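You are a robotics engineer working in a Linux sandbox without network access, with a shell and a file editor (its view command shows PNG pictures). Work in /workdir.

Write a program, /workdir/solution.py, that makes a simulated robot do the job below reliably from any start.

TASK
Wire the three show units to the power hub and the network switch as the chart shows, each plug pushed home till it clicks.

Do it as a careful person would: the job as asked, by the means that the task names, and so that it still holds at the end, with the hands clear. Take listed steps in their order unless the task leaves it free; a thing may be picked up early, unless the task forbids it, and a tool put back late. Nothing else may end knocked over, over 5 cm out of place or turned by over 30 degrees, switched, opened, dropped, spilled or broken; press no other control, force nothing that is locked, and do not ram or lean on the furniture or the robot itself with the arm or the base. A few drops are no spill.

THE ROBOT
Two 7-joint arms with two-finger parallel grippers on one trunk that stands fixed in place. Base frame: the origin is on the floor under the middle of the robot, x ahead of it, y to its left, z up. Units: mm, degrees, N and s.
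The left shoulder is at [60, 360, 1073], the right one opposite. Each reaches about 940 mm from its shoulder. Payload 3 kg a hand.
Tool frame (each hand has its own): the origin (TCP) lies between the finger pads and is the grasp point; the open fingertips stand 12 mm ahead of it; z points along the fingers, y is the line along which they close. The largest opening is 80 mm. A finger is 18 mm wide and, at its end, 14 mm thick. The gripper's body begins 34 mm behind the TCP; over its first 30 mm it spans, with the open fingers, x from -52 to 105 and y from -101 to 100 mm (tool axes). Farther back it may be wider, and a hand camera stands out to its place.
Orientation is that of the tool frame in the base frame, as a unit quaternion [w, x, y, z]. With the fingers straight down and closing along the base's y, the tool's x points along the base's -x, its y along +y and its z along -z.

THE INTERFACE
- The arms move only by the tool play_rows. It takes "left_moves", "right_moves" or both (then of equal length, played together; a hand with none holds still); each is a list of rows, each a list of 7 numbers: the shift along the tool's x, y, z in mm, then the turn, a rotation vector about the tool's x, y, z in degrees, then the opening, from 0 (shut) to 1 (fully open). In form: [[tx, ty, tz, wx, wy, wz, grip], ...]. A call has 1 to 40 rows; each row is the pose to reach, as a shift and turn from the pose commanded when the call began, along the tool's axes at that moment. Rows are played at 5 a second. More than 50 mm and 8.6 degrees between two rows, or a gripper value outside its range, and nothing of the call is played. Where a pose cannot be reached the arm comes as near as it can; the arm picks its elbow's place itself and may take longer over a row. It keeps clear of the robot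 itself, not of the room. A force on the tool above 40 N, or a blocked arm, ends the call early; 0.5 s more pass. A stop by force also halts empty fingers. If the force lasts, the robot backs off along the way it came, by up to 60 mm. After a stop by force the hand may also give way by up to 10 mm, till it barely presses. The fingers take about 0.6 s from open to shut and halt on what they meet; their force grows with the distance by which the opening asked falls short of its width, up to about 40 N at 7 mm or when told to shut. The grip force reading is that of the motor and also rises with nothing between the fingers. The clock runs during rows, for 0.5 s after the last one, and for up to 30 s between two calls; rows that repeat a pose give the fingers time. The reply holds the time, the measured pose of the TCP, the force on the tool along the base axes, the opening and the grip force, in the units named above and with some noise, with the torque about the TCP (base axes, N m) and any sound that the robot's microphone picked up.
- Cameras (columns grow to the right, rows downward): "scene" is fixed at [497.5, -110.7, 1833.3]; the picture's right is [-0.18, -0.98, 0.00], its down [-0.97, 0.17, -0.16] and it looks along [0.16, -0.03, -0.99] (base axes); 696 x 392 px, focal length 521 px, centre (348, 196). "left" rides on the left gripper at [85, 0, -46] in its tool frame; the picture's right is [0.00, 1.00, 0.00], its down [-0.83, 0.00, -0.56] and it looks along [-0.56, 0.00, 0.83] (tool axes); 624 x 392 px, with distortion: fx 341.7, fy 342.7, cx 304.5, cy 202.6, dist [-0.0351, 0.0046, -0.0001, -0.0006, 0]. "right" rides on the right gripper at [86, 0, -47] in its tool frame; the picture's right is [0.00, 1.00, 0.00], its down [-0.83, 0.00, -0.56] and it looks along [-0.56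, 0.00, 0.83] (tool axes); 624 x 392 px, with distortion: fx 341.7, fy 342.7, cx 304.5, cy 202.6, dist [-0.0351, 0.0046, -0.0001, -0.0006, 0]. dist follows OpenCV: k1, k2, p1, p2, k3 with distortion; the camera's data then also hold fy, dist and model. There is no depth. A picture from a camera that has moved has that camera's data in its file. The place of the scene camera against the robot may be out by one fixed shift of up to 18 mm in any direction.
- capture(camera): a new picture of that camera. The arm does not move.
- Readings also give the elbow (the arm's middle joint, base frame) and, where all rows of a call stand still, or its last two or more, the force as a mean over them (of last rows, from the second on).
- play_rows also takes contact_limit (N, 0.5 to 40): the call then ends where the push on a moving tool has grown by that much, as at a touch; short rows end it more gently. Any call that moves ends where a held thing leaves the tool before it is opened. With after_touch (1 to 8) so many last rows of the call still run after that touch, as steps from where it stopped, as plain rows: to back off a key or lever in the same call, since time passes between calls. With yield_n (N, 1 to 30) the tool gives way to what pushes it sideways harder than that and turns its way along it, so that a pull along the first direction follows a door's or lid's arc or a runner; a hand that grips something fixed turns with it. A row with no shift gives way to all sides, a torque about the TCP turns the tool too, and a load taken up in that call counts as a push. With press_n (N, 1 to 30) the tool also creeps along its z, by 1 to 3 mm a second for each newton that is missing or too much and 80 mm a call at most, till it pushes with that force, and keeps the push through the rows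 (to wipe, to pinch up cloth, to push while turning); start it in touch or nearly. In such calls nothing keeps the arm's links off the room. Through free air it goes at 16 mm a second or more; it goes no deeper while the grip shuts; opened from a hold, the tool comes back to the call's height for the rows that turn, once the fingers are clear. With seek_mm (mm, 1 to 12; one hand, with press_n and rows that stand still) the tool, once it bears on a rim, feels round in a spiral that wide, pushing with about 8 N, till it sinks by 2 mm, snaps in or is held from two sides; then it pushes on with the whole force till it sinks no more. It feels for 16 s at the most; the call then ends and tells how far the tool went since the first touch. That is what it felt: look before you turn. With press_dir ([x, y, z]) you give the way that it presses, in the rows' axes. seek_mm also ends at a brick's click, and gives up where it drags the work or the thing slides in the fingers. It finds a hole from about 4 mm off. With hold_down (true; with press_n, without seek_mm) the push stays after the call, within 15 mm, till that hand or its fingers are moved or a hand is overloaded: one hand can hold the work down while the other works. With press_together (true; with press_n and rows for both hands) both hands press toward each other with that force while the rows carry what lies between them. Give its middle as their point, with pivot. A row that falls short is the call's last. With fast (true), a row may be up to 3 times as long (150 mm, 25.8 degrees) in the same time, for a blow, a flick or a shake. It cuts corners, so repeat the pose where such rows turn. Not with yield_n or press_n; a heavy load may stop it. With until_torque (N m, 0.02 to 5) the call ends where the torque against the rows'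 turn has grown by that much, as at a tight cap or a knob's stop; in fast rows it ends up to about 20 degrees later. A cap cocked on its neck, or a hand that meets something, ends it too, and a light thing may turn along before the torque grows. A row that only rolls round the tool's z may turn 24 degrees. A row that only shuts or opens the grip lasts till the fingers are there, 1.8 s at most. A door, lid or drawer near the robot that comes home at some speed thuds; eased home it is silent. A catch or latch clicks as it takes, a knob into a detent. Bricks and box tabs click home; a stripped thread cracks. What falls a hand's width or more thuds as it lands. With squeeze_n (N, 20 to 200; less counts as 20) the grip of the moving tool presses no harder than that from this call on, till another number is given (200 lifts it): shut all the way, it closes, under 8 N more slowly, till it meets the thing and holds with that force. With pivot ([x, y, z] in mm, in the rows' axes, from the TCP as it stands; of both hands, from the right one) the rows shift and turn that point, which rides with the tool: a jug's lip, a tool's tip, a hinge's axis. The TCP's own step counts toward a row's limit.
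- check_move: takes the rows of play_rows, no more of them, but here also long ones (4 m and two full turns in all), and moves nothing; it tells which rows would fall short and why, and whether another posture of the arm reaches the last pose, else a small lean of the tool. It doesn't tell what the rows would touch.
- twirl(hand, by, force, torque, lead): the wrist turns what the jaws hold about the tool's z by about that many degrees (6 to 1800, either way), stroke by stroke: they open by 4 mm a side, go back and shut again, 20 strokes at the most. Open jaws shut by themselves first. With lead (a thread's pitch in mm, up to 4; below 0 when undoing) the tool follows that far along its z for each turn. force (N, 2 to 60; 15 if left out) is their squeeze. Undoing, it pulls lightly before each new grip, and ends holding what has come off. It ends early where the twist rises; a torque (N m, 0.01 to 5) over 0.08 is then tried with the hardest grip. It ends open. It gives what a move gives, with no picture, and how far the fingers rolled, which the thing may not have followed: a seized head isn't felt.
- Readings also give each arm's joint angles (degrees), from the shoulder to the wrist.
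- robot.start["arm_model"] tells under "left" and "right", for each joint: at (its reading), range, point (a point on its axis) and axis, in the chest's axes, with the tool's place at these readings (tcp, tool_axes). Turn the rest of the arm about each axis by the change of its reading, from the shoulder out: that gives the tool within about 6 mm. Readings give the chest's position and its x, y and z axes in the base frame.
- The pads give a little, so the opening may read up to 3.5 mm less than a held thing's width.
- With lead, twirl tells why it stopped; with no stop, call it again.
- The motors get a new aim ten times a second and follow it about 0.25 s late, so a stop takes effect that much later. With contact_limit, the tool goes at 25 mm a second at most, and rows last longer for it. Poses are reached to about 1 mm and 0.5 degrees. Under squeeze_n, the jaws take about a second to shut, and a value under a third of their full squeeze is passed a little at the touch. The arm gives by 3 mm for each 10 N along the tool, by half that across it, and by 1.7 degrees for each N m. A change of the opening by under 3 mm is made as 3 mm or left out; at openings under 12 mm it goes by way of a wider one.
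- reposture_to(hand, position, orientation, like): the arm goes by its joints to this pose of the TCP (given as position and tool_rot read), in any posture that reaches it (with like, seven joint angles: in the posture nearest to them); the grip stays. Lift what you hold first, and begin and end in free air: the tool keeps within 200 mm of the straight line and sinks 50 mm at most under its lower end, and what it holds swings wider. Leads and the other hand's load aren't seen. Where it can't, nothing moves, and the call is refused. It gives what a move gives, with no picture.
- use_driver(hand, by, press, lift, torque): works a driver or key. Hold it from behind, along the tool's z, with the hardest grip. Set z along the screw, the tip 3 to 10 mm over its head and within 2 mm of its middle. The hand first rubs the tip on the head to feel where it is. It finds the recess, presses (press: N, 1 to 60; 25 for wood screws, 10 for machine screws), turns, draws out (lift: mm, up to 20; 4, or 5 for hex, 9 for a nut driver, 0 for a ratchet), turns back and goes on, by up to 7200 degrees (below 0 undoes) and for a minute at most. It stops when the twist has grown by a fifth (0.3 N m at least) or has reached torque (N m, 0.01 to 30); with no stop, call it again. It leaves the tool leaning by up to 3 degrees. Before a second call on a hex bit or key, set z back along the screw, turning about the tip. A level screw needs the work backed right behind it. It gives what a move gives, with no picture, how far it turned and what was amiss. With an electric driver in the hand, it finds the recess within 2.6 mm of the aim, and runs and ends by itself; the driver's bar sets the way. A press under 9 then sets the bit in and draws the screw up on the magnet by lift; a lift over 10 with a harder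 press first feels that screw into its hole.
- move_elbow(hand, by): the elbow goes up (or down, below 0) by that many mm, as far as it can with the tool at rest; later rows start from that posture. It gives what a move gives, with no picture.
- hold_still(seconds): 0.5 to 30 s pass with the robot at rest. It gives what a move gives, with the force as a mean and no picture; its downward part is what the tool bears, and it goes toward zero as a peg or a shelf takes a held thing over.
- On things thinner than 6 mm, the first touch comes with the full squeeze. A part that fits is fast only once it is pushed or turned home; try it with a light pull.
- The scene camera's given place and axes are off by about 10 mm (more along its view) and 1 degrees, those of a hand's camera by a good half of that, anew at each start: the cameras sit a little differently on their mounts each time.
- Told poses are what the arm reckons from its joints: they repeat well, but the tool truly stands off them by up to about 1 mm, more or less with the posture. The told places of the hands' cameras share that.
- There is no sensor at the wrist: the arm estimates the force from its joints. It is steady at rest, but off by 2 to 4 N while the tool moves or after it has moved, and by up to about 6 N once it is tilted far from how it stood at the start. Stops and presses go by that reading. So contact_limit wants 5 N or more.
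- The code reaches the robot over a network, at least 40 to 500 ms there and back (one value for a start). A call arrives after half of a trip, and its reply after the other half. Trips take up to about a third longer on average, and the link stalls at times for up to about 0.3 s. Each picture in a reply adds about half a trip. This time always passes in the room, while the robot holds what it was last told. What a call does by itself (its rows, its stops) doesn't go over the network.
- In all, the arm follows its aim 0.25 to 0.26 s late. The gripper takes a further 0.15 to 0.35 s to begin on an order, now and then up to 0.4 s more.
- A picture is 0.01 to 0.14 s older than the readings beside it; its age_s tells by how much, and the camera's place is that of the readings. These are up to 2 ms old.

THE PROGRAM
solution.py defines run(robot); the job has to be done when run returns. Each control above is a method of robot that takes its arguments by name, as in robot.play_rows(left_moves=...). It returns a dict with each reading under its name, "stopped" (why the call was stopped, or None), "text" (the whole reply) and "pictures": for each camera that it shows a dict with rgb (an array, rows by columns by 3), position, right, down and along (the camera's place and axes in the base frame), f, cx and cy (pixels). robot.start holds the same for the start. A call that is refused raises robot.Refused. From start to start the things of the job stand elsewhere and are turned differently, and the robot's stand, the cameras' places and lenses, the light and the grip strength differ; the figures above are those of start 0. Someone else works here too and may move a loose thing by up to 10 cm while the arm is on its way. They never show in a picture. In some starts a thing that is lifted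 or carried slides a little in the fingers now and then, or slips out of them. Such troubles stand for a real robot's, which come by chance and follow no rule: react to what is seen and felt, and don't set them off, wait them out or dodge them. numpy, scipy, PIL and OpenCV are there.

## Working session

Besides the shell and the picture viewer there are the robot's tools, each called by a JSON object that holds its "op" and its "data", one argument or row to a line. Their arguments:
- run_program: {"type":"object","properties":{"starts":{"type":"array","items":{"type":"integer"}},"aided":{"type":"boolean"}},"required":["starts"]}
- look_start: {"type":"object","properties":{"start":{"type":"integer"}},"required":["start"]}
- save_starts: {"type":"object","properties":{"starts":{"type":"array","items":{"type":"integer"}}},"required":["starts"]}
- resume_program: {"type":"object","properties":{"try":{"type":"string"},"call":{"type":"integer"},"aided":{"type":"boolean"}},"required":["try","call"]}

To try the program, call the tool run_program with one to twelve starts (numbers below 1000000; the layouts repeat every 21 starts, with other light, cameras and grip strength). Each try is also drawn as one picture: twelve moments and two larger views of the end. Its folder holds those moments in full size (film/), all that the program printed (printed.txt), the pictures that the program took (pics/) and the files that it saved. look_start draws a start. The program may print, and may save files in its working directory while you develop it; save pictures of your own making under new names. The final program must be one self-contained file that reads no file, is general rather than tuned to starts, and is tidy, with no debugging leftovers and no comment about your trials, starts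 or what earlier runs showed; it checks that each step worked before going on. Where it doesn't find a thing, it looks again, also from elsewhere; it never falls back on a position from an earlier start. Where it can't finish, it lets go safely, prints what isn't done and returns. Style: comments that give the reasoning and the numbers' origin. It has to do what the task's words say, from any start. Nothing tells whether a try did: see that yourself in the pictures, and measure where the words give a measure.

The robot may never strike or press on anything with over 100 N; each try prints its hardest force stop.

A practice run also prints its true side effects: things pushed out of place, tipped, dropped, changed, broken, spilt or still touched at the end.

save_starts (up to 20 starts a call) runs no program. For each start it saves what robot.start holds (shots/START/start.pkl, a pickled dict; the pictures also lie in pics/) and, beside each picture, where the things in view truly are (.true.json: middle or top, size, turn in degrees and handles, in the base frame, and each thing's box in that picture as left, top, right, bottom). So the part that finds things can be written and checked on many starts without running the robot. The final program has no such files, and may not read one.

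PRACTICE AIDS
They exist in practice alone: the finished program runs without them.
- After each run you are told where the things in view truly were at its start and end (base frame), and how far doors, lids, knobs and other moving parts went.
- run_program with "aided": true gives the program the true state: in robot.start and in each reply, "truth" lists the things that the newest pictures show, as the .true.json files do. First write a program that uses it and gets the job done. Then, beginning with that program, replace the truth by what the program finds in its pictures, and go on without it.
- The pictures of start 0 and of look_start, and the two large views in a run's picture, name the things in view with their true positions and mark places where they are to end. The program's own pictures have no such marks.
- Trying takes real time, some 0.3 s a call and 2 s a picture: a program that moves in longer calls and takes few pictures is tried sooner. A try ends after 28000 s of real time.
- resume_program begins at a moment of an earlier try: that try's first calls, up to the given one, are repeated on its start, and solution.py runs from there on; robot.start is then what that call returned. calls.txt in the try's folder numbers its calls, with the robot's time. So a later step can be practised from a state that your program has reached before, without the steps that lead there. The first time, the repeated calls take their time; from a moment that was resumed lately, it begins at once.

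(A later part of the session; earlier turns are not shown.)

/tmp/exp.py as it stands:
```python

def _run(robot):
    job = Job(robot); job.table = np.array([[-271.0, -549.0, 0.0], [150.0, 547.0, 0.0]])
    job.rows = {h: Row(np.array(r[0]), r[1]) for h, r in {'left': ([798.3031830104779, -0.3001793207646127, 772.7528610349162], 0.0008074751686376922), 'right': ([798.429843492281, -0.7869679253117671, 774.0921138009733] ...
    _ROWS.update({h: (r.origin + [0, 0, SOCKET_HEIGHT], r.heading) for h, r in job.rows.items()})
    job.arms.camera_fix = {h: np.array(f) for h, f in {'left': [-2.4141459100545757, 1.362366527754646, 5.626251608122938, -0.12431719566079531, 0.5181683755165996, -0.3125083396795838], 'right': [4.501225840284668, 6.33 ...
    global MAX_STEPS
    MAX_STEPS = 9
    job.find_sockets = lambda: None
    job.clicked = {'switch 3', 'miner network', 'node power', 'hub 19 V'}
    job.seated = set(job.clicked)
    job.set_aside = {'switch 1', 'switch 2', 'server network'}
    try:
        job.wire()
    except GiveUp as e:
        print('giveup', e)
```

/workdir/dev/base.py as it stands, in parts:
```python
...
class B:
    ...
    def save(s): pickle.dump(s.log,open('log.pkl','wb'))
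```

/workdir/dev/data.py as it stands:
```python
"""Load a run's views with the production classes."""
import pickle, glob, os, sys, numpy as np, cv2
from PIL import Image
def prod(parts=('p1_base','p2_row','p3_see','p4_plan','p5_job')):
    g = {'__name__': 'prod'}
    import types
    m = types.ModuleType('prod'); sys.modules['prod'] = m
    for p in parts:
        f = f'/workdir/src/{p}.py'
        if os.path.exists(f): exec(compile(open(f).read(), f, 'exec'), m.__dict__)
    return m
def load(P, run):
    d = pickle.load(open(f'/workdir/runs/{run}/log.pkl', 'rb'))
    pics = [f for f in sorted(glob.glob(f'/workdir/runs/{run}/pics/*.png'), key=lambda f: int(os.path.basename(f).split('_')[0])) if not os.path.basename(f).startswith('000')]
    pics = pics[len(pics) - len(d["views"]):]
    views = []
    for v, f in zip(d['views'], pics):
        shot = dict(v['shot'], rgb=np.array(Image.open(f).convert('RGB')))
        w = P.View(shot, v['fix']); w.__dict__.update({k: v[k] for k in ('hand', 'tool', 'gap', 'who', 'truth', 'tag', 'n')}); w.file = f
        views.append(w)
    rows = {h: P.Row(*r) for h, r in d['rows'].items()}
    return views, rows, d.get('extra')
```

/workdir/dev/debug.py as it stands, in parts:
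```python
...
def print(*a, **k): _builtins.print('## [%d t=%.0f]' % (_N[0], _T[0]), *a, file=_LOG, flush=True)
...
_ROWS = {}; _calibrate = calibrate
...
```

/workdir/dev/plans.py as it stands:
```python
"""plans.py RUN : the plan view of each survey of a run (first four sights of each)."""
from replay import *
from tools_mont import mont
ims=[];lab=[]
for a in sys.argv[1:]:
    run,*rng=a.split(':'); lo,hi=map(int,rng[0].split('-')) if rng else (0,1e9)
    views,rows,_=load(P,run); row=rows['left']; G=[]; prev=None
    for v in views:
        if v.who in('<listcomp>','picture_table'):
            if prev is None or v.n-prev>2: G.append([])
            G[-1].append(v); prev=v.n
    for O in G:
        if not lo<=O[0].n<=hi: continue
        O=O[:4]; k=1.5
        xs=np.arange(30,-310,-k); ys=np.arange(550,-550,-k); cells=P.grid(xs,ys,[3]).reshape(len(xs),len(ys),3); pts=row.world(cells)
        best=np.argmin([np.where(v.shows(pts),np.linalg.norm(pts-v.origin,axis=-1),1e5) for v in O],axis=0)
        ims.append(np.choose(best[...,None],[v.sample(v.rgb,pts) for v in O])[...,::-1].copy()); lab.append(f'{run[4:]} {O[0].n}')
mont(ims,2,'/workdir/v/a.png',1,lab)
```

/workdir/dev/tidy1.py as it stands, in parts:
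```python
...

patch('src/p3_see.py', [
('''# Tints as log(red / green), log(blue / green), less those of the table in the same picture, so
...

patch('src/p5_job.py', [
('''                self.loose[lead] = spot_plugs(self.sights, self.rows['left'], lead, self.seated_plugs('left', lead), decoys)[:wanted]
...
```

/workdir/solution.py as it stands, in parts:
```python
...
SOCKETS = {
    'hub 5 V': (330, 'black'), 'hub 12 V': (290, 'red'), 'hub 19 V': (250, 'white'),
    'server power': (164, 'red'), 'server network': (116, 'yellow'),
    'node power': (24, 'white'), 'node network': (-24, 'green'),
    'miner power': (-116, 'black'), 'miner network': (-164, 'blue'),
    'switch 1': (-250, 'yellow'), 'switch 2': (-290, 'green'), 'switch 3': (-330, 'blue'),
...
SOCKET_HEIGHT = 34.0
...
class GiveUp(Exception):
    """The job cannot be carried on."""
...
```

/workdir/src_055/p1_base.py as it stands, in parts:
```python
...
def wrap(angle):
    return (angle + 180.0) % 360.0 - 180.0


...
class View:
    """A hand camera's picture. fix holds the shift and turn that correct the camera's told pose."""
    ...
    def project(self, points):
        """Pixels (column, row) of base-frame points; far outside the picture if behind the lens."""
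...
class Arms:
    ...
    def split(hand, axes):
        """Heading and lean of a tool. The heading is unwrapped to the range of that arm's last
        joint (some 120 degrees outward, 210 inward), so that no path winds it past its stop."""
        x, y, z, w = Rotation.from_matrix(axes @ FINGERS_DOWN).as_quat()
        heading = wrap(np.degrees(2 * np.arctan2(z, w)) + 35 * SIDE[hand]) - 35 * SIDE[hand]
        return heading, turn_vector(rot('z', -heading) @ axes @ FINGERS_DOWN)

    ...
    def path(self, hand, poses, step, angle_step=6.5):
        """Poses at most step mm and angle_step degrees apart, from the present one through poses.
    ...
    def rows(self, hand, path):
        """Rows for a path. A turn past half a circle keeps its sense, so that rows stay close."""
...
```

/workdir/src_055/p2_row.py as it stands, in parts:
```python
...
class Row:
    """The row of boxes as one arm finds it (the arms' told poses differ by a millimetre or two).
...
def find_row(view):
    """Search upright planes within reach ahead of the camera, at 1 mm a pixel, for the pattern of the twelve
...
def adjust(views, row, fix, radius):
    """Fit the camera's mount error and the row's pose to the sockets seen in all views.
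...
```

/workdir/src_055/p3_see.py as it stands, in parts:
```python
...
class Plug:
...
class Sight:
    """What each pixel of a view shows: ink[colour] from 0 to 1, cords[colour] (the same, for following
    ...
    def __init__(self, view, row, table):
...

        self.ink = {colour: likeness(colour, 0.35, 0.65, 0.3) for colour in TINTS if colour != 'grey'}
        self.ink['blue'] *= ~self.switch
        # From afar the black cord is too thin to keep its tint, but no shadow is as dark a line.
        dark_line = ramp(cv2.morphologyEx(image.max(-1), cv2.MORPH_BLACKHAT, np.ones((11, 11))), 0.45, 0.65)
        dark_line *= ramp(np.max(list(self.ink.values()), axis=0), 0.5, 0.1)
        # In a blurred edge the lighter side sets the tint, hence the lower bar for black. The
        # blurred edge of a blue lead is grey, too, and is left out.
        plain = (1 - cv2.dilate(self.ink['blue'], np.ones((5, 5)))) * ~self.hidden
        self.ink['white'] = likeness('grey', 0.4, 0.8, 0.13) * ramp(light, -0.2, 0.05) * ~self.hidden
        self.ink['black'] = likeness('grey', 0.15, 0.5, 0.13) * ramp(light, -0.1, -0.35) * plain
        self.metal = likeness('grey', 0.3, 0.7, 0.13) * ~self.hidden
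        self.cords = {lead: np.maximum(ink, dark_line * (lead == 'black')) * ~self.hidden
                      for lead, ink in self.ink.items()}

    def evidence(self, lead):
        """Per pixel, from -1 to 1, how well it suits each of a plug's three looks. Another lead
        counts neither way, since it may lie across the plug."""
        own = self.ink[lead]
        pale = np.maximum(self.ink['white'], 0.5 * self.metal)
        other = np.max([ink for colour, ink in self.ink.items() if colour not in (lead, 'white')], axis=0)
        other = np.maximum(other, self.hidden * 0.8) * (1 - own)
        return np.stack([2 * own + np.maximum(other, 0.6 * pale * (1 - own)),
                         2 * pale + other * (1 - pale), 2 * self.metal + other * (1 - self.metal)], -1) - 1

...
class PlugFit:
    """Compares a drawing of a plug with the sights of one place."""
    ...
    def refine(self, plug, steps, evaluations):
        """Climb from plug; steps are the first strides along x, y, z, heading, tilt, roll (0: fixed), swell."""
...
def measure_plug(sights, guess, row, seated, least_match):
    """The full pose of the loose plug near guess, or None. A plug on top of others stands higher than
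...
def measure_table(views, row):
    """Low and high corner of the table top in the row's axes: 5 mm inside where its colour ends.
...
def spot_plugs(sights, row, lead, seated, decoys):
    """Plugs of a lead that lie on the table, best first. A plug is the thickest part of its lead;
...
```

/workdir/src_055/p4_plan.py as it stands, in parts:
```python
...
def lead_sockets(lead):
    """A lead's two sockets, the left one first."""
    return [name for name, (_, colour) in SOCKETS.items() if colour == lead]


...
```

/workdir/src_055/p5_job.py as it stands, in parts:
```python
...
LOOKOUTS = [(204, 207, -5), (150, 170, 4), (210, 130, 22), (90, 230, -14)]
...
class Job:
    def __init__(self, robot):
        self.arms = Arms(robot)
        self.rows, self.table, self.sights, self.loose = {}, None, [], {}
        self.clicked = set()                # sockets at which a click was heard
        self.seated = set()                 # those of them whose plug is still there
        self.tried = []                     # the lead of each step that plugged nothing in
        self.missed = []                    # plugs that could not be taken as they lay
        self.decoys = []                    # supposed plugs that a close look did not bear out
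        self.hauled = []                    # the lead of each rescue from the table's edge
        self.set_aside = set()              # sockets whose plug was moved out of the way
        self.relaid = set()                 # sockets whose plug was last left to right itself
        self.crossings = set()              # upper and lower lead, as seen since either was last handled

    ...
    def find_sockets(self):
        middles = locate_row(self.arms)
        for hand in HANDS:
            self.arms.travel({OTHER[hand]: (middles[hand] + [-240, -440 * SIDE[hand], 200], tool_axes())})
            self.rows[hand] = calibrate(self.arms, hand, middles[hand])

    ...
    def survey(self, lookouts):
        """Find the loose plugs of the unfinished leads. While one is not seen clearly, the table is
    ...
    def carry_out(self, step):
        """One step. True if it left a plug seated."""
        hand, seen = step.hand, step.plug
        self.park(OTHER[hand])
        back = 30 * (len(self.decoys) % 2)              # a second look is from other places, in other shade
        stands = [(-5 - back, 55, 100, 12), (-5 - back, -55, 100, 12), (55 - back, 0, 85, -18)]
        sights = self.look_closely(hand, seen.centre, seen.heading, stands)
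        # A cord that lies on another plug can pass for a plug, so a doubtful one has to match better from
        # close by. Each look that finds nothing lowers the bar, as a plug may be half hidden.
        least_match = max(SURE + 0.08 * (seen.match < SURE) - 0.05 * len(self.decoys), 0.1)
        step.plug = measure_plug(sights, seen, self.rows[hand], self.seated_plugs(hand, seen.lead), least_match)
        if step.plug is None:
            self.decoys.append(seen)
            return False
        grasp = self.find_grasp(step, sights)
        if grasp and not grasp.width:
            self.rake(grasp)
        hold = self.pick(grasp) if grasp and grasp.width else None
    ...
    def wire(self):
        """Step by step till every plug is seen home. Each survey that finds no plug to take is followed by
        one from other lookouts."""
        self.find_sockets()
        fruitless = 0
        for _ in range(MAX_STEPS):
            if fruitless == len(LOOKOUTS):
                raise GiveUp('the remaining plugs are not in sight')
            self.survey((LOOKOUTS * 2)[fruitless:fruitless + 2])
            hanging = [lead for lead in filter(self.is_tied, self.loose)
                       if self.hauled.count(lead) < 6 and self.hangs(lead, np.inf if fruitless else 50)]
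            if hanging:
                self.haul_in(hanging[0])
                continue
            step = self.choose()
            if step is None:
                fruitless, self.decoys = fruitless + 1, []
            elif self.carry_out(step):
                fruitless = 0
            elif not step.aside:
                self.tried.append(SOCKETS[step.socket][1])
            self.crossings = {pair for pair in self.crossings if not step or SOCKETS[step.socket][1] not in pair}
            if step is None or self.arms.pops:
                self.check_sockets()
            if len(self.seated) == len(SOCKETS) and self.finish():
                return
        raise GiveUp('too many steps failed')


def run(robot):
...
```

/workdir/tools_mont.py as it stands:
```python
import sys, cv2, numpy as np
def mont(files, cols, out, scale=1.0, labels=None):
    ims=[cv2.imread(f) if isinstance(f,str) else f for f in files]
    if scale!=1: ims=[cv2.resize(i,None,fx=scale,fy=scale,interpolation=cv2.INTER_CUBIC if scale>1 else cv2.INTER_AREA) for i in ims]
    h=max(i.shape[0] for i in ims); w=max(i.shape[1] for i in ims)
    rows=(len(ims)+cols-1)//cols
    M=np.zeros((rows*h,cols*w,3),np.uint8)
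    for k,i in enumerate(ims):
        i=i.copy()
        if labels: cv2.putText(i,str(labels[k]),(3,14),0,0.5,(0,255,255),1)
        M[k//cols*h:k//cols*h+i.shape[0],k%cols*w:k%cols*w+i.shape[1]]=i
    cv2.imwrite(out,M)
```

View /workdir/v/a.png

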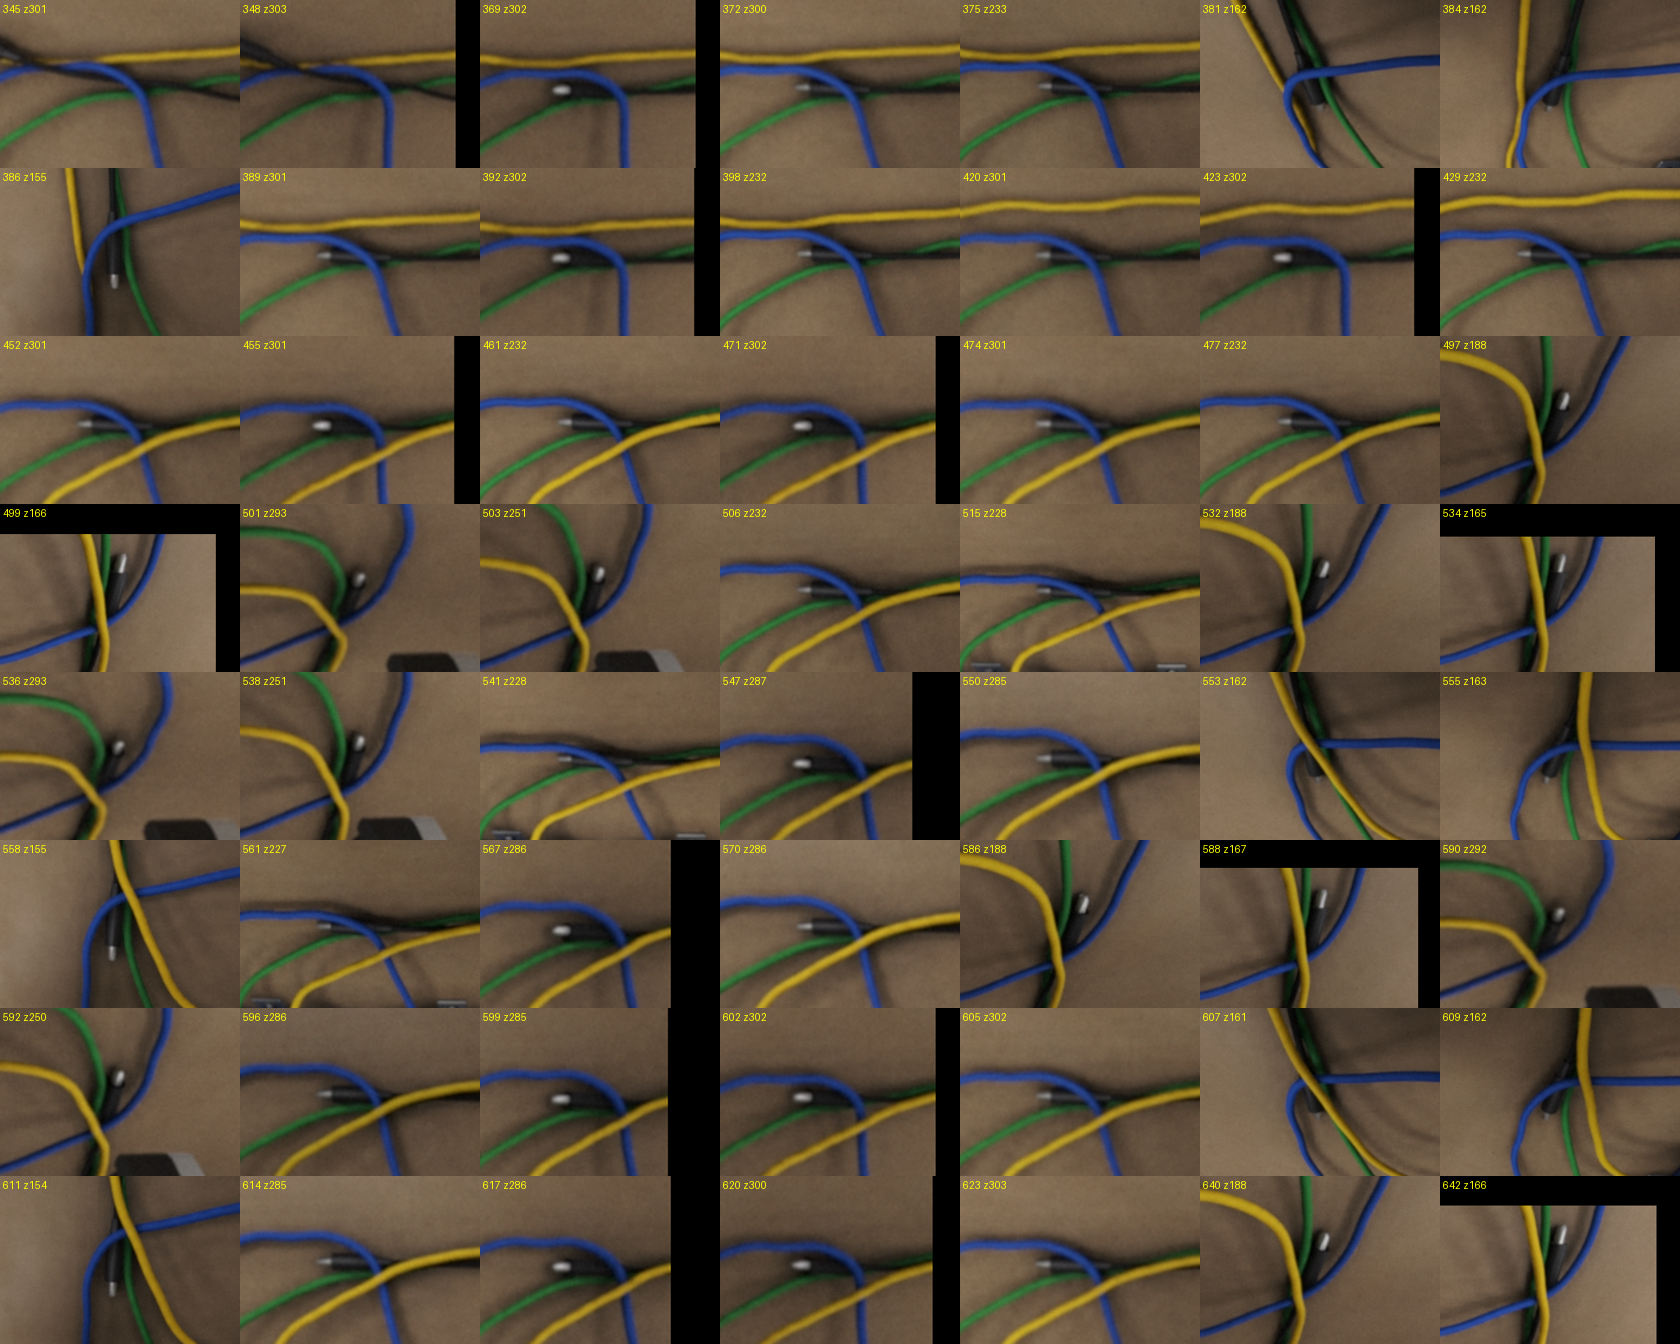

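```bash
cd /workdir && cat > dev/plain.py <<'E'
"""Views of a run without the harness: the calibration is repeated from its pictures."""
import glob,os,json,pickle,numpy as np
from PIL import Image
def load_plain(P,run):
    pics=[p for p in sorted(glob.glob(f'/workdir/runs/{run}/pics/*.png'),key=lambda f:int(os.path.basename(f).split('_')[0])) if not os.path.basename(p).startswith('000')]
    shots=[]
    for p in pics:
        j=json.load(open(p[:-4]+'.json')); j={k:(np.array(v) if isinstance(v,list) else v) for k,v in j.items()}
        j['rgb']=np.array(Image.open(p).convert('RGB')); b=os.path.basename(p)[:-4].split('_'); shots.append((int(b[0]),b[1],j))
    cache=f'/tmp/cal_{run}.pkl'
    if not os.path.exists(cache):
        cal={}
        for h in P.HANDS:
            mine=[P.View(s,np.zeros(6)) for n,hh,s in shots if hh==h]
            row,fix=P.Row(P.find_row(mine[0])[1]),np.zeros(6)
            for vs,radii in ((mine[1:4],(14,5)),(mine[1:9],(7,3))):
                for r in radii: row,fix,ag=P.adjust(vs,row,fix,r)
            cal[h]=(row.origin+[0,0,34],row.heading,fix); print(h,cal[h],ag)
        pickle.dump(cal,open(cache,'wb'))
    cal=pickle.load(open(cache,'rb')); rows={h:P.Row(c[0],c[1]) for h,c in cal.items()}
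    M=np.array([[0,1,0],[-.829,0,-.559],[-.559,0,.829]]).T
    views={}
    for n,h,s in shots:
        v=P.View(s,cal[h][2]); A=np.array([s['right'],s['down'],s['along']]).T@M.T
        v.hand,v.tool,v.gap,v.n=h,(s['position']-A@[85.5,0,-46.5],A),80.,n; views[n]=v
    return views,rows
E
cat > dev/t50.py <<'E'
import sys; sys.path[:0]=['/workdir/dev']
from data import *; from plain import *
P=prod(); V,rows=load_plain(P,'056_start335')
ns=sorted(V); table=P.measure_table([V[n] for n in ns[18:22]],rows['left']); print(table, ns[16:24])
row=rows['right']
true=P.Plug('black',np.array([675,-296,745.5]),-91)
tiles=[]
for grp in ([381,384,386],[553,555,558],[607,609,611]):
    S=[P.Sight(V[n],row,table) for n in grp]
    pl=P.measure_plug(S,true,row,[],-1); print(grp,pl)
    fit=P.PlugFit(S,'black',true.centre); print('  from truth',fit.refine(true,[1,1,1,3,3,0,.3],250))
    line=[]
    for s in S:
        u,v=s.view.project(true.centre).astype(int); sl=np.s_[max(v-60,0):v+60,u-45:u+45]
        ev=(s.evidence('black')[...,0]+1)*127
        line+= [cv2.resize(x,(180,240),interpolation=cv2.INTER_NEAREST) for x in (np.clip(s.view.rgb[sl]*1.8,0,255).astype(np.uint8),np.dstack([(s.ink['black'][sl]*255).astype(np.uint8)]*3),np.dstack([np.clip(ev[sl],0,255).astype(np.uint8)]*3))]
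    tiles.append(np.hstack(line))
Image.fromarray(np.vstack(tiles)).save('/workdir/v/a.png')
for grp in ([368,369,371,372,374,375,377,378],[419,420,422,423,425,426,428,429],[451,452,454,455,457,458,460,461],[505,506,508,509,511,512,514,515],[540,541,543,544,546,547,549,550]):
    S=[P.Sight(V[n],rows[V[n].hand],table) for n in grp if n in V]
    print(grp[0],[(p.centre.round(),round(p.heading),round(p.match,2)) for p in P.spot_plugs(S,rows['left'],'black',[P.Plug('black',row.sockets['hub 5 V']-[12.5,0,0],0)],[])])
E
python3 dev/t50.py
```

```text
left (array([800.89483218, -98.79597109, 773.28716733]), np.float64(0.05673138500374859), array([-0.76484477, -6.52429161, -1.83658518, -0.3068732 , -0.18036181,
        0.33393059])) 37
right (array([799.09542691, -99.12169401, 773.79542505]), np.float64(0.10962883156163979), array([ 2.0681454 , -0.8028611 ,  2.92174397,  0.21756303,  0.61654672,
       -0.41029303])) 41
[[-273. -547.    0.]
 [ 150.  547.    0.]] [43, 46, 48, 49, 52, 53, 57, 60]
[381, 384, 386] Plug(lead='black', centre=array([ 674.76474843, -290.1777846 ,  746.90178385]), heading=np.float64(-90.38837533043818), tilt=np.float64(0.09205310887231455), roll=np.float64(0.0), match=np.float64(0.23822603135441608))
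  from truth (np.float64(207.25500586989986), Plug(lead='black', centre=array([ 674.76002129, -291.96461092,  746.93858648]), heading=np.float64(-90.53296261975801), tilt=np.float64(-0.10762058773037064), roll=np.float64(0.0), match=np.float64(0.24086075436922647)))
[553, 555, 558] Plug(lead='black', centre=array([ 674.39837283, -293.10121643,  746.95561334]), heading=np.float64(-89.26582277023545), tilt=np.float64(-3.584395462114941), roll=np.float64(0.0), match=np.float64(0.23206080712570437))
  from truth (np.float64(193.8466655134697), Plug(lead='black', centre=array([ 674.40101776, -293.64609351,  746.4624225 ]), heading=np.float64(-89.20724892272436), tilt=np.float64(-3.7712594701807056), roll=np.float64(0.0), match=np.float64(0.23047809028653637)))
[607, 609, 611] Plug(lead='black', centre=array([ 674.43405674, -293.087448  ,  746.71680033]), heading=np.float64(-89.99971080845616), tilt=np.float64(-1.5347308971404248), roll=np.float64(0.0), match=np.float64(0.2107487812254286))
  from truth (np.float64(183.5908541109772), Plug(lead='black', centre=array([ 674.35108348, -293.59841786,  747.08465696]), heading=np.float64(-89.53387134253168), tilt=np.float64(-4.807503720164759), roll=np.float64(0.0), match=np.float64(0.21682345492845514)))
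368 [(array([ 675., -294.,  745.]), -92, np.float64(0.14)), (array([676.,  84., 745.]), -87, np.float64(0.07))]
419 [(array([ 676., -293.,  745.]), -94, np.float64(0.07))]
451 [(array([783., 211., 745.]), 4, np.float64(0.04))]
505 []
540 [(array([ 673., -293.,  745.]), -87, np.float64(0.13)), (array([674.,  78., 745.]), 77, np.float64(0.13))]
```

View /workdir/v/a.png

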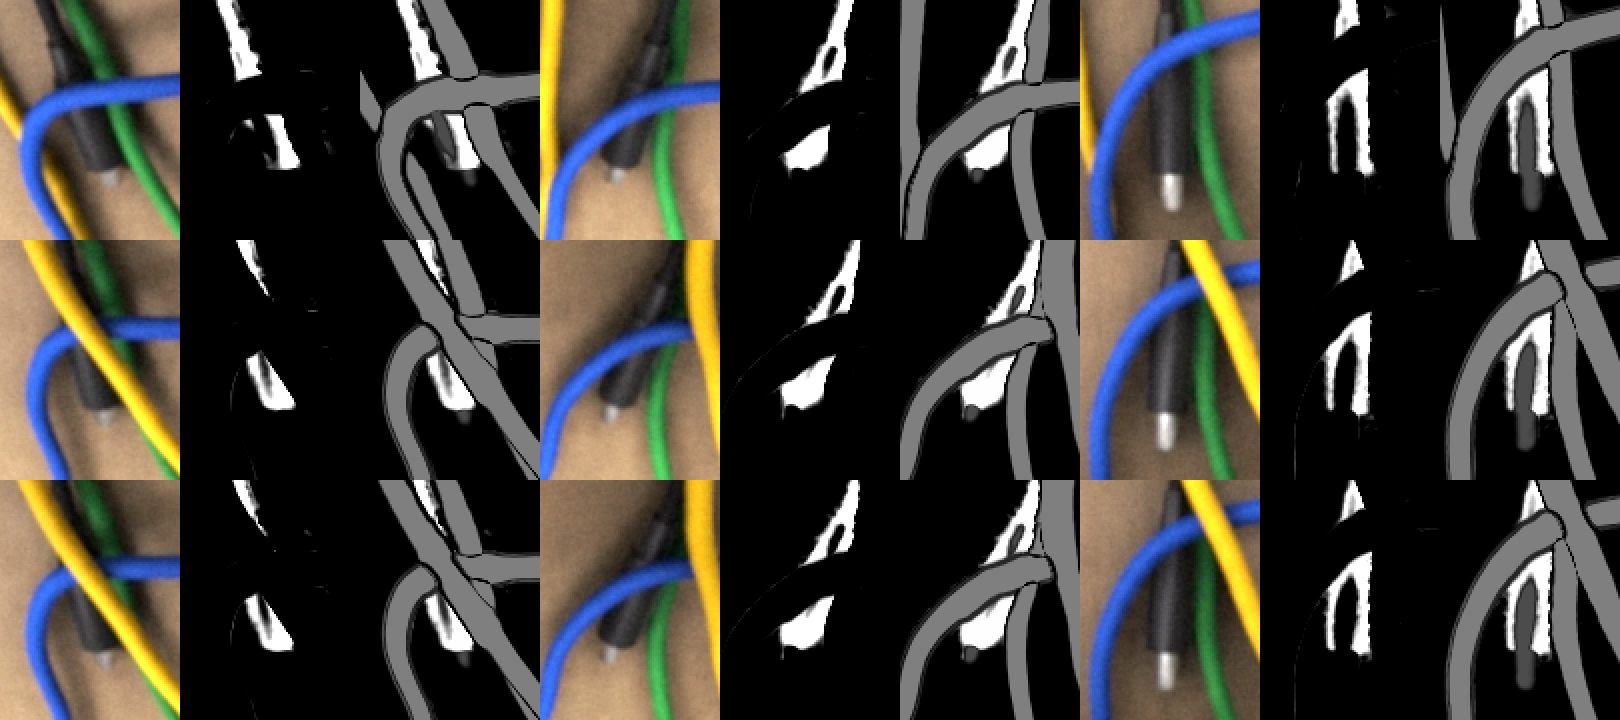

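```bash
cd /workdir && cp solution.py solution_055.py.bak && python3 - <<'E'
p='src/p5_job.py'; s=open(p).read()
def rep(old,new):
    global s
    assert s.count(old)==1,old
    s=s.replace(old,new)
rep("""        self.hauled = []   ""","""        self.fruitless = 0                  # surveys that found no plug to take, since the last click
        self.hauled = []   """)
rep("""        back = 30 * (len(self.decoys) % 2)              # a second look is from other places, in other shade
""","""        blanks = len(self.decoys) + self.fruitless      # looks that have found nothing
        back = 30 * (blanks % 2)                        # a second look is from other places, in other shade
""")
rep("0.05 * len(self.decoys), 0.1)","0.05 * blanks, 0.1)")
rep("""        one from other lookouts.\"\"\"
        self.find_sockets()
        fruitless = 0
        for _ in range(MAX_STEPS):
            if fruitless == len(LOOKOUTS):
                raise GiveUp('the remaining plugs are not in sight')
            self.survey((LOOKOUTS * 2)[fruitless:fruitless + 2])
""","""        one from other lookouts, twice round them at the most.\"\"\"
        self.find_sockets()
        for _ in range(MAX_STEPS):
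            if self.fruitless == 2 * len(LOOKOUTS):
                raise GiveUp('the remaining plugs are not in sight')
            self.survey((LOOKOUTS * 3)[self.fruitless:self.fruitless + 2])
""")
rep("np.inf if fruitless else 50","np.inf if self.fruitless else 50")
rep("fruitless, self.decoys = fruitless + 1, []","self.fruitless, self.decoys = self.fruitless + 1, []")
rep("""                fruitless = 0
""","""                self.fruitless = 0
""")
open(p,'w').write(s)
E
diff src_055/p5_job.py src/p5_job.py; awk 'length>120' src/*.py
python3 - <<'E'
import pickle,subprocess
cal=pickle.load(open('/tmp/cal_056_start335.pkl','rb'))
src=f'''
def _run(robot):
    job = Job(robot); job.table = np.array([[-273.,-547,0],[150,547,0]])
    job.rows = {{h: Row(np.array(r[0]), r[1]) for h, r in {({h:(c[0].tolist(),float(c[1])) for h,c in cal.items()})}.items()}}
    _ROWS.update({{h: (r.origin + [0, 0, SOCKET_HEIGHT], r.heading) for h, r in job.rows.items()}})
    job.arms.camera_fix = {{h: np.array(f) for h, f in {({h:c[2].tolist() for h,c in cal.items()})}.items()}}
    global MAX_STEPS
    MAX_STEPS = 16
    job.find_sockets = lambda: None
    job.clicked = set(SOCKETS) - {{'miner power'}}; job.seated = set(job.clicked)
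    try:
        job.wire(); print('All twelve')
    except GiveUp as e: print('giveup', e)
'''
open('/tmp/exp.py','w').write(src); subprocess.run(['/workdir/build.sh','/tmp/exp.py'])
E
sed -n 484,501p runs/056_start335/calls.txt
```

```text
38a39
>         self.fruitless = 0                  # surveys that found no plug to take, since the last click
584c585,586
<         back = 30 * (len(self.decoys) % 2)              # a second look is from other places, in other shade
---
>         blanks = len(self.decoys) + self.fruitless      # looks that have found nothing
>         back = 30 * (blanks % 2)                        # a second look is from other places, in other shade
589c591
<         least_match = max(SURE + 0.08 * (seen.match < SURE) - 0.05 * len(self.decoys), 0.1)
---
>         least_match = max(SURE + 0.08 * (seen.match < SURE) - 0.05 * blanks, 0.1)
623c625
<         one from other lookouts."""
---
>         one from other lookouts, twice round them at the most."""
625d626
<         fruitless = 0
627c628
<             if fruitless == len(LOOKOUTS):
---
>             if self.fruitless == 2 * len(LOOKOUTS):
629c630
<             self.survey((LOOKOUTS * 2)[fruitless:fruitless + 2])
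---
>             self.survey((LOOKOUTS * 3)[self.fruitless:self.fruitless + 2])
631c632
<                        if self.hauled.count(lead) < 6 and self.hangs(lead, np.inf if fruitless else 50)]
---
>                        if self.hauled.count(lead) < 6 and self.hangs(lead, np.inf if self.fruitless else 50)]
637c638
<                 fruitless, self.decoys = fruitless + 1, []
---
>                 self.fruitless, self.decoys = self.fruitless + 1, []
639c640
<                 fruitless = 0
---
>                 self.fruitless = 0
484 850.3 s play_rows
485 850.4 s capture
486 851.8 s play_rows
487 851.9 s capture
488 856.0 s play_rows
489 856.2 s capture
490 856.4 s capture
491 858.8 s play_rows
492 859.0 s capture
493 859.1 s capture
494 862.1 s play_rows
495 862.2 s capture
496 862.5 s capture
497 864.8 s play_rows
498 864.9 s capture
499 865.1 s capture
500 868.5 s play_rows
501 872.1 s play_rows
```

{"op": "resume_program", "data": {
  "try": "056_start335",
  "call": 499
}}

```text
start 335: the program ran to its end; ended at 1611 s after 509 calls; force stops 0; side effects: none; picture: runs/057_start335/film.png
truly, at the start (base frame, mm): red power lead middle [753.0, 133.0, 743.0]; red power plug middle [765.0, 310.0, 745.0], turned -1.0 degrees; red power plug middle [735.0, -44.0, 745.0], turned 175.0 degrees; blue network lead middle [602.0, -211.0, 743.0]; blue network plug middle [623.0, -389.0, 746.0], turned -173.0 degrees; blue network plug middle [581.0, -32.0, 746.0], turned 7.0 degrees; white power lead middle [724.0, 186.0, 743.0]; white power plug middle [690.0, 3.0, 745.0], turned 168.0 degrees; white power plug middle [748.0, 370.0, 745.0], turned -6.0 degrees; yellow network lead middle [662.0, -198.0, 743.0]; yellow network plug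 middle [664.0, 59.0, 746.0], turned -1.0 degrees; yellow network plug middle [660.0, -456.0, 746.0], turned 179.0 degrees; black power lead middle [706.0, -17.0, 742.0]; black power plug middle [656.0, 274.0, 745.0], turned 10.0 degrees; black power plug middle [756.0, -309.0, 745.0], turned -170.0 degrees; green network lead middle [728.0, -336.0, 743.0]
truly, at the end (base frame, mm): red power lead middle [702.0, 103.0, 762.0]; red power plug middle [788.0, 190.0, 773.0], turned -90.0 degrees; red power plug middle [788.0, 64.0, 774.0], turned -90.0 degrees; blue network lead middle [701.0, -345.0, 760.0]; blue network plug middle [789.0, -430.0, 775.0], turned -90.0 degrees; blue network plug middle [790.0, -264.0, 775.0], turned -90.0 degrees; white power lead middle [712.0, 48.0, 758.0]; white power plug middle [788.0, -76.0, 774.0], turned -91.0 degrees; white power plug middle [788.0, 150.0, 773.0], turned -89.0 degrees; yellow network lead middle [694.0, -166.0, 757.0]; yellow network plug middle [789.0, 16.0, 775.0], turned -89.0 degrees; yellow network plug middle [789.0, -350.0, 775.0], turned -91.0 degrees; black power lead middle [696.0, -1.0, 752.0]; black power plug middle [788.0, 230.0, 774.0], turned -89.0 degrees; black power plug middle [788.0, -216.0, 774.0], turned -90.0 degrees; green network lead middle [703.0, -251.0, 762.0]
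```

```bash
cd /workdir && grep -E "^##|heard" runs/057_start335/log.txt | cut -c1-190; cd dev && python3 plans.py 057_start335
```

```text
## [12 t=875] step right black[674.7 -293.9 745.3] h-92 t0.0 r0 m0.02 -> miner power c0.0
## [19 t=886] measured None
## [31 t=898] step None
## [53 t=928] inspected {'hub 5 V': -0.2, 'hub 19 V': -0.3, 'hub 12 V': 0.3, 'server network': -0.6, 'server power': 0.5, 'node power': -1.0, 'node network': -1.0, 'miner network': -0.9, 'sw
## [65 t=940] step right black[672.9 75.9 745.3] h77 t0.0 r0 m0.17 -> miner power c0.0
## [72 t=950] measured None
## [84 t=963] step None
## [106 t=993] inspected {'hub 5 V': -0.4, 'hub 19 V': -0.5, 'hub 12 V': 0.5, 'server network': -0.6, 'server power': 0.5, 'node power': -0.7, 'node network': -1.1, 'miner network': -1.0, 's
## [118 t=1006] step right black[673.3 -293.3 745.3] h-88 t0.0 r0 m0.14 -> miner power c0.0
## [125 t=1018] measured None
## [137 t=1032] step right black[673.9 77.4 745.3] h77 t0.0 r0 m0.14 -> miner power c0.0
## [144 t=1043] measured black[678.1 90.9 743.5] h76 t10.2 r0 m0.19
## [149 t=1047] grasp right [675.3 -13.6 751.8] h101 p0 r0 w4.4 q1.5 move c15.5
156 lay_down right  t 1068.8 [656.0, -56.7, 779.5] F [2.6, -1.2, 2.2] gap 2.0 ['heard: pop'] Jr66,59,-46,52,74
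## [181 t=1104] inspected {'hub 19 V': -0.4, 'hub 12 V': 0.5, 'server network': -0.5, 'server power': 0.7, 'node power': -0.6, 'node network': -0.9, 'miner network': -0.8, 'switch 3': -0.5, 
## [181 t=1104] unseated hub 5 V
## [193 t=1118] step left black[758.1 207.3 745.3] h53 t0.0 r0 m0.69 -> hub 5 V cinf
## [200 t=1129] measured black[760.3 209.0 744.7] h52 t0.3 r0 m0.64
## [205 t=1134] grasp left [758.5 120.5 754.2] h0 p15 r-0 w0.0 q0.0 rake c3.8
## [223 t=1160] step left black[753.7 202.8 745.3] h38 t0.0 r0 m0.72 -> hub 5 V cinf
## [230 t=1170] measured black[755.6 204.2 744.8] h37 t1.4 r0 m0.56
## [235 t=1176] grasp left [736.2 127.3 754.2] h0 p15 r-0 w0.0 q0.0 rake c3.8
## [253 t=1203] step left black[746.6 199.3 745.3] h25 t0.0 r0 m0.71 -> hub 5 V c0.2
## [260 t=1212] measured black[750.4 201.4 745.0] h23 t0.1 r0 m0.76
## [265 t=1216] grasp left [718.7 144.6 754.2] h0 p15 r-0 w0.0 q0.0 rake c3.3
## [283 t=1240] step right black[672.8 -291.9 745.3] h-90 t0.0 r0 m0.05 -> miner power DRAG c0.0
## [290 t=1253] measured None
## [302 t=1267] step left black[749.9 204.1 745.3] h19 t0.0 r0 m0.73 -> hub 5 V c0.2
## [309 t=1278] measured black[750.6 203.0 744.5] h19 t0.2 r0 m0.79
## [314 t=1282] grasp left [711.0 178.0 754.8] h52 p10 r-8 w4.4 q1.2 move c15.5
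## [336 t=1322] step left black[673.1 349.2 745.3] h21 t0.0 r0 m0.77 -> hub 5 V c0.0
## [343 t=1332] measured black[673.9 349.2 745.2] h21 t-2.2 r0 m0.83
## [344 t=1332] grasp left [670.2 347.8 752.4] h21 p8 r-0 w10.2 q4.8 DIRECT c0.0
352 press left {'seek_mm': 5, 'press_n': 27} t 1358.2 [784.6, 230.5, 781.5] F [-4.3, -0.1, -1.1] gap 9.1 ['the left tool went since the first touch: [8.1, -0.1, -0.1]', 'heard: snap', 'stopp
## [360 t=1366] step right black[685.8 -191.2 745.3] h-69 t0.0 r0 m0.31 -> miner power c0.0
## [366 t=1374] measured black[686.4 -191.5 745.3] h-70 t0.7 r0 m0.39
## [367 t=1374] grasp right [689.7 -200.8 756.3] h-70 p1 r0 w10.2 q1.1 move c12.7
## [379 t=1392] step right black[689.1 -189.1 745.3] h-65 t0.0 r0 m0.37 -> miner power c0.0
## [386 t=1402] measured black[688.4 -191.1 746.0] h-66 t1.4 r0 m0.44
## [391 t=1406] grasp right [634.8 -86.5 751.8] h-66 p0 r0 w4.4 q1.5 move c16.0
## [413 t=1442] step right black[700.8 -190.4 745.3] h-18 t0.0 r0 m0.24 -> miner power c0.0
## [420 t=1451] measured black[701.5 -190.6 745.9] h-18 t0.5 r0 m0.64
## [421 t=1451] grasp right [698.1 -189.5 752.8] h-18 p4 r0 w10.2 q5.0 DIRECT c1.4
429 press right {'seek_mm': 5, 'press_n': 27} t 1474.9 [784.0, -215.7, 782.1] F [-0.8, -0.6, 0.8] gap 9.0 ['the right tool went since the first touch: [8.5, 0.2, 0.2]', 'heard: snap', 'stopp
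## [503 t=1604] inspected {'hub 5 V': -0.1, 'hub 19 V': -0.0, 'hub 12 V': 0.9, 'server network': -0.4, 'server power': 0.7, 'node power': -0.8, 'node network': 0.9, 'miner power': -2.2, 'min
## [503 t=1604] All twelve
## [509 t=1610] END real 1705 cpu 54
```

```bash
cd /workdir && nproc && cat > dev/t51.py <<'E'
import sys,re,glob,os,pickle; sys.path[:0]=['/workdir/dev']
os.environ['OMP_NUM_THREADS']='1'; os.environ['OPENBLAS_NUM_THREADS']='1'
from data import *
from multiprocessing import Pool
cv2.setNumThreads(0)
P=prod()
base_ev=P.Sight.evidence
def variants(s):
    b=s.ink['black']; k=cv2.getStructuringElement(cv2.MORPH_ELLIPSE,(13,13))
    closed=np.maximum(b,np.minimum(cv2.morphologyEx(b.astype(np.float32),cv2.MORPH_CLOSE,k),s.metal))
    return b,closed
def halo_ev(self,lead):
    own=self.ink[lead]; pale=np.maximum(self.ink['white'],0.5*self.metal)
    other=np.max([ink for c,ink in self.ink.items() if c not in (lead,'white')],axis=0)
    other=np.maximum(other,cv2.dilate(self.ink['blue'],np.ones((5,5))))
    other=np.maximum(other,self.hidden*0.8)*(1-own)
    return np.stack([2*own+np.maximum(other,0.6*pale*(1-own)),2*pale+other*(1-pale),2*self.metal+other*(1-self.metal)],-1)-1
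def work(run):
    txt=open(f'/workdir/runs/{run}/log.txt').read(); out=[]
    ms=list(re.finditer(r'## \[(\d+) t=\d+\] step (\w+) black\[(.*?)\] h(\S+) t\S+ r\S+ m(\S+) .*?## \[(\d+) t=\d+\] measured (\S+)',txt,re.S))
    if not ms: return out
    views,rows,_=load(P,run); table=np.array([[-271,-547,0],[150,547,0.]])
    for m in ms:
        n0,n1=int(m[1]),int(m[6]); hand=m[2]; row=rows[hand]
        vs=[v for v in views if n0<v.n<=n1 and v.hand==hand][-3:]
        S=[P.Sight(v,row,table) for v in vs]; g=P.Plug('black',np.array(m[3].split(),float),float(m[4]))
        inks=[variants(s) for s in S]; res=[]
        for i,ev in ((0,base_ev),(1,base_ev),(1,halo_ev)):
            for s,k in zip(S,inks): s.ink['black']=k[i]
            P.Sight.evidence=ev
            p=P.measure_plug(S,g,row,[],-9); res.append(None if p is None else (*p.centre,p.heading,p.tilt,p.match))
        out.append((run,n0,float(m[5]),m[7]!='None',res))
    return out
if __name__=='__main__':
    runs=[os.path.basename(r) for k in sys.argv[1:] for r in sorted(glob.glob(f'/workdir/runs/{k}_*'))]
    with Pool(os.cpu_count()) as p: R=sum(p.map(work,runs,1),[])
    pickle.dump(R,open('/tmp/t51.pkl','wb'))
    for run,n,sm,ok,res in R:
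        if not ok or sm<.25 or res[0] is None or res[0][5]<.42:
            print(run,n,'seen %.2f'%sm,'acc' if ok else 'REJ',' | '.join('None' if r is None else '%.0f %.0f %.1f h%.0f t%.0f m%.2f'%r for r in res))
    good=[res for *_,ok,res in R if ok and all(r is not None for r in res) and res[0][5]>.42]
    A=np.array(good)
    for j in (1,2):
        d=A[:,j]-A[:,0]; h=np.radians(A[:,0,3]); along=d[:,0]*np.cos(h)+d[:,1]*np.sin(h); aside=-d[:,0]*np.sin(h)+d[:,1]*np.cos(h)
        print(j,len(A),*['%s %.2f/%.2f/%.1f'%(nm,x.mean(),x.std(),abs(x).max()) for nm,x in (('along',along),('aside',aside),('z',d[:,2]),('head',P.wrap(d[:,3])),('tilt',d[:,4]),('m',d[:,5]))])
    for j in range(3): print('z spread',np.percentile(A[:,j,2],[5,25,50,75]).round(2),'tilt',np.percentile(A[:,j,4],[10,50,90]).round(1))
E
time timeout 550 python3 dev/t51.py 057 054 051 050 049 043
```

```text
2
057_start335 12 seen 0.02 REJ 675 -293 746.4 h-90 t0 m0.19 | 675 -293 746.5 h-90 t0 m0.31 | 675 -292 746.5 h-91 t-0 m0.37
057_start335 65 seen 0.17 REJ 678 91 743.4 h77 t7 m0.13 | 679 94 743.8 h76 t9 m0.13 | 679 94 743.8 h76 t9 m0.13
057_start335 118 seen 0.14 REJ 674 -293 747.0 h-89 t-4 m0.21 | 674 -293 747.3 h-89 t-4 m0.37 | 674 -293 747.2 h-89 t-3 m0.43
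057_start335 137 seen 0.14 acc 678 91 743.3 h76 t9 m0.20 | 678 91 743.7 h77 t11 m0.19 | 678 91 743.7 h77 t11 m0.19
057_start335 283 seen 0.05 REJ 674 -290 746.3 h-92 t1 m0.21 | 674 -290 746.3 h-92 t1 m0.34 | 674 -290 746.3 h-92 t1 m0.39
057_start335 360 seen 0.31 acc 686 -192 745.3 h-70 t1 m0.39 | 686 -191 745.4 h-70 t1 m0.59 | 686 -191 745.4 h-70 t1 m0.59
057_start335 413 seen 0.24 acc 701 -191 746.0 h-18 t0 m0.65 | 702 -191 746.0 h-18 t0 m0.77 | 702 -191 746.0 h-18 t0 m0.77
054_start282 184 seen 0.07 REJ 546 67 749.2 h125 t-1 m0.22 | 546 67 749.5 h125 t-1 m0.23 | 546 67 749.5 h125 t-1 m0.23
051_start277 402 seen 0.58 acc 626 -301 746.9 h-95 t5 m0.40 | 626 -302 746.7 h-95 t5 m0.68 | 626 -302 746.7 h-95 t5 m0.68
051_start282 281 seen 0.07 REJ 527 94 852.4 h80 t43 m0.27 | 521 103 798.3 h101 t6 m0.32 | 521 103 798.3 h101 t6 m0.32
051_start293 303 seen 0.51 acc 667 -288 746.8 h-99 t7 m0.35 | 667 -288 746.9 h-98 t4 m0.68 | 667 -288 746.9 h-98 t4 m0.68
049_start256 434 seen 0.05 REJ 784 232 768.3 h8 t-22 m0.06 | 783 232 768.4 h9 t-23 m0.12 | 783 232 768.4 h9 t-23 m0.12
043_start240 308 seen 0.33 acc 657 182 745.2 h111 t-0 m0.40 | 657 182 745.2 h111 t-1 m0.69 | 657 182 745.2 h111 t-1 m0.69
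1 116 along 0.08/0.13/0.4 aside 0.00/0.02/0.1 z -0.02/0.08/0.3 head 0.01/0.11/0.4 tilt -0.13/0.37/1.1 m 0.14/0.08/0.4
2 116 along 0.08/0.14/0.6 aside -0.00/0.03/0.2 z -0.01/0.08/0.3 head 0.02/0.12/0.7 tilt -0.13/0.39/1.6 m 0.14/0.08/0.4
z spread [744.27 744.86 745.47 746.04] tilt [-0.1  1.   1.9]
z spread [744.33 744.89 745.45 746.02] tilt [-0.2  0.9  1.7]
z spread [744.33 744.89 745.45 746.02] tilt [-0.3  0.9  1.7]
real	1m27.929s
user	2m33.983s
sys	0m4.868s
```

```bash
cd /workdir && python3 - <<'E'
p='src/p3_see.py'; s=open(p).read()
def rep(old,new):
    global s
    assert s.count(old)==1,old
    s=s.replace(old,new)
rep("""        plain = (1 - cv2.dilate(self.ink['blue'], np.ones((5, 5)))) * ~self.hidden
""","""        self.near_blue = cv2.dilate(self.ink['blue'], np.ones((5, 5)))
        plain = (1 - self.near_blue) * ~self.hidden
""")
rep("""        other = np.maximum(other, self.hidden * 0.8) * (1 - own)
""","""        if lead == 'black':
            # In shade, the gloss along its top is as light as the table: a grey streak with black on both
            # sides, 2.5 to 4 mm wide, which is under 13 pixels from close by.
            enclosed = cv2.morphologyEx(own, cv2.MORPH_CLOSE, cv2.getStructuringElement(cv2.MORPH_ELLIPSE, (13, 13)))
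            own, other = np.maximum(own, np.minimum(enclosed, self.metal)), np.maximum(other, self.near_blue)
        other = np.maximum(other, self.hidden * 0.8) * (1 - own)
""")
open(p,'w').write(s)
E
awk 'length>120' src/*.py
cat > dev/t52.py <<'E'
import sys,re,glob,os,pickle,types; sys.path[:0]=['/workdir/dev']
os.environ['OMP_NUM_THREADS']='1'; os.environ['OPENBLAS_NUM_THREADS']='1'
from data import *
from multiprocessing import Pool
cv2.setNumThreads(0)
P=prod(); new_ev=P.Sight.evidence
def old_ev(self,lead):
    own=self.ink[lead]; pale=np.maximum(self.ink['white'],0.5*self.metal)
    other=np.max([ink for c,ink in self.ink.items() if c not in (lead,'white')],axis=0)
    other=np.maximum(other,self.hidden*0.8)*(1-own)
    return np.stack([2*own+np.maximum(other,0.6*pale*(1-own)),2*pale+other*(1-pale),2*self.metal+other*(1-self.metal)],-1)-1
def work(run):
    views,rows,_=load(P,run); vs=[v for v in views if v.who in('<listcomp>','picture_table')]
    table=np.array([[-271,-547,0],[150,547,0.]]); out=[]; row=rows['left']
    seated=[P.Plug('black',row.sockets[n]-[12.5,0,0],0) for n in P.lead_sockets('black')]
    for i in range(0,len(vs)-3,12):
        S=[P.Sight(v,rows[v.hand],table) for v in vs[i:i+4]]; res=[]
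        for ev in (old_ev,new_ev):
            P.Sight.evidence=ev; res.append([(*p.centre[:2],p.heading,p.match) for p in P.spot_plugs(S,row,'black',seated,[])])
        out.append((run,vs[i].n,res))
    return out
if __name__=='__main__':
    runs=[os.path.basename(r) for k in sys.argv[1:] for r in sorted(glob.glob(f'/workdir/runs/{k}_*'))]
    with Pool(2) as p: R=sum(p.map(work,runs,1),[])
    gains=[]
    for run,n,(a,b) in R:
        for q in b:
            near=[p for p in a if np.hypot(p[0]-q[0],p[1]-q[1])<10 and abs(P.wrap(p[2]-q[2]))<40]; m=near[0][3] if near else 0
            if m>.4: gains.append(q[3]-m)
            elif q[3]>.15: print(run,n,'%.0f %.0f h%.0f new %.2f'%q,'old %.2f'%m, 'of',len(b))
        for p in a:
            if p[3]>.2 and not any(np.hypot(p[0]-q[0],p[1]-q[1])<10 and abs(P.wrap(p[2]-q[2]))<40 for q in b): print('LOST',run,n,p)
    print(len(R),'surveys',len(gains),np.mean(gains),np.min(gains))
E
time timeout 550 python3 dev/t52.py 057 051 050 049
```

```text
057_start335 2 673 -295 h-88 new 0.20 old 0.02 of 1
057_start335 114 673 -293 h-87 new 0.21 old 0.14 of 1
057_start335 183 675 -291 h-92 new 0.17 old 0.00 of 2
057_start335 219 673 -291 h-91 new 0.16 old 0.07 of 2
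057_start335 298 673 -292 h-89 new 0.21 old 0.06 of 2
057_start335 356 686 -192 h-69 new 0.36 old 0.31 of 1
057_start335 409 701 -190 h-19 new 0.25 old 0.24 of 2
051_start277 39 685 -441 h-86 new 0.43 old 0.36 of 2
051_start277 159 652 -283 h-77 new 0.34 old 0.21 of 4
051_start277 195 596 155 h101 new 0.66 old 0.29 of 3
051_start282 39 635 59 h-87 new 0.26 old 0.14 of 3
051_start293 39 756 -305 h-78 new 0.36 old 0.27 of 2
051_start293 110 756 -302 h-79 new 0.43 old 0.32 of 2
051_start293 233 694 -300 h-104 new 0.36 old 0.37 of 2
051_start301 130 628 -139 h-89 new 0.33 old 0.11 of 2
051_start322 130 628 -142 h-88 new 0.32 old 0.11 of 2
050_start268 109 606 41 h-84 new 0.15 old 0.16 of 3
050_start269 184 616 -144 h-97 new 0.36 old 0.33 of 2
050_start269 256 616 -144 h-96 new 0.34 old 0.34 of 2
050_start269 327 616 -144 h-97 new 0.40 old 0.38 of 2
049_start256 39 688 -440 h-85 new 0.42 old 0.32 of 2
049_start256 354 697 -426 h-75 new 0.42 old 0.32 of 2
049_start259 130 627 -142 h-88 new 0.35 old 0.27 of 2
049_start259 275 626 -141 h-88 new 0.45 old 0.37 of 2
049_start261 93 612 108 h78 new 0.19 old 0.19 of 2
049_start261 184 616 104 h83 new 0.19 old 0.18 of 4
049_start261 222 603 188 h99 new 0.68 old 0.30 of 5
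049_start261 348 623 63 h-92 new 0.26 old 0.23 of 3
049_start272 183 755 -305 h-80 new 0.38 old 0.38 of 2
049_start272 248 692 -303 h-106 new 0.37 old 0.37 of 2
049_start280 130 628 -142 h-89 new 0.36 old 0.17 of 2
249 surveys 369 0.03170014922637956 -0.03906309937663499
real	2m18.568s
user	4m27.807s
sys	0m3.502s
```

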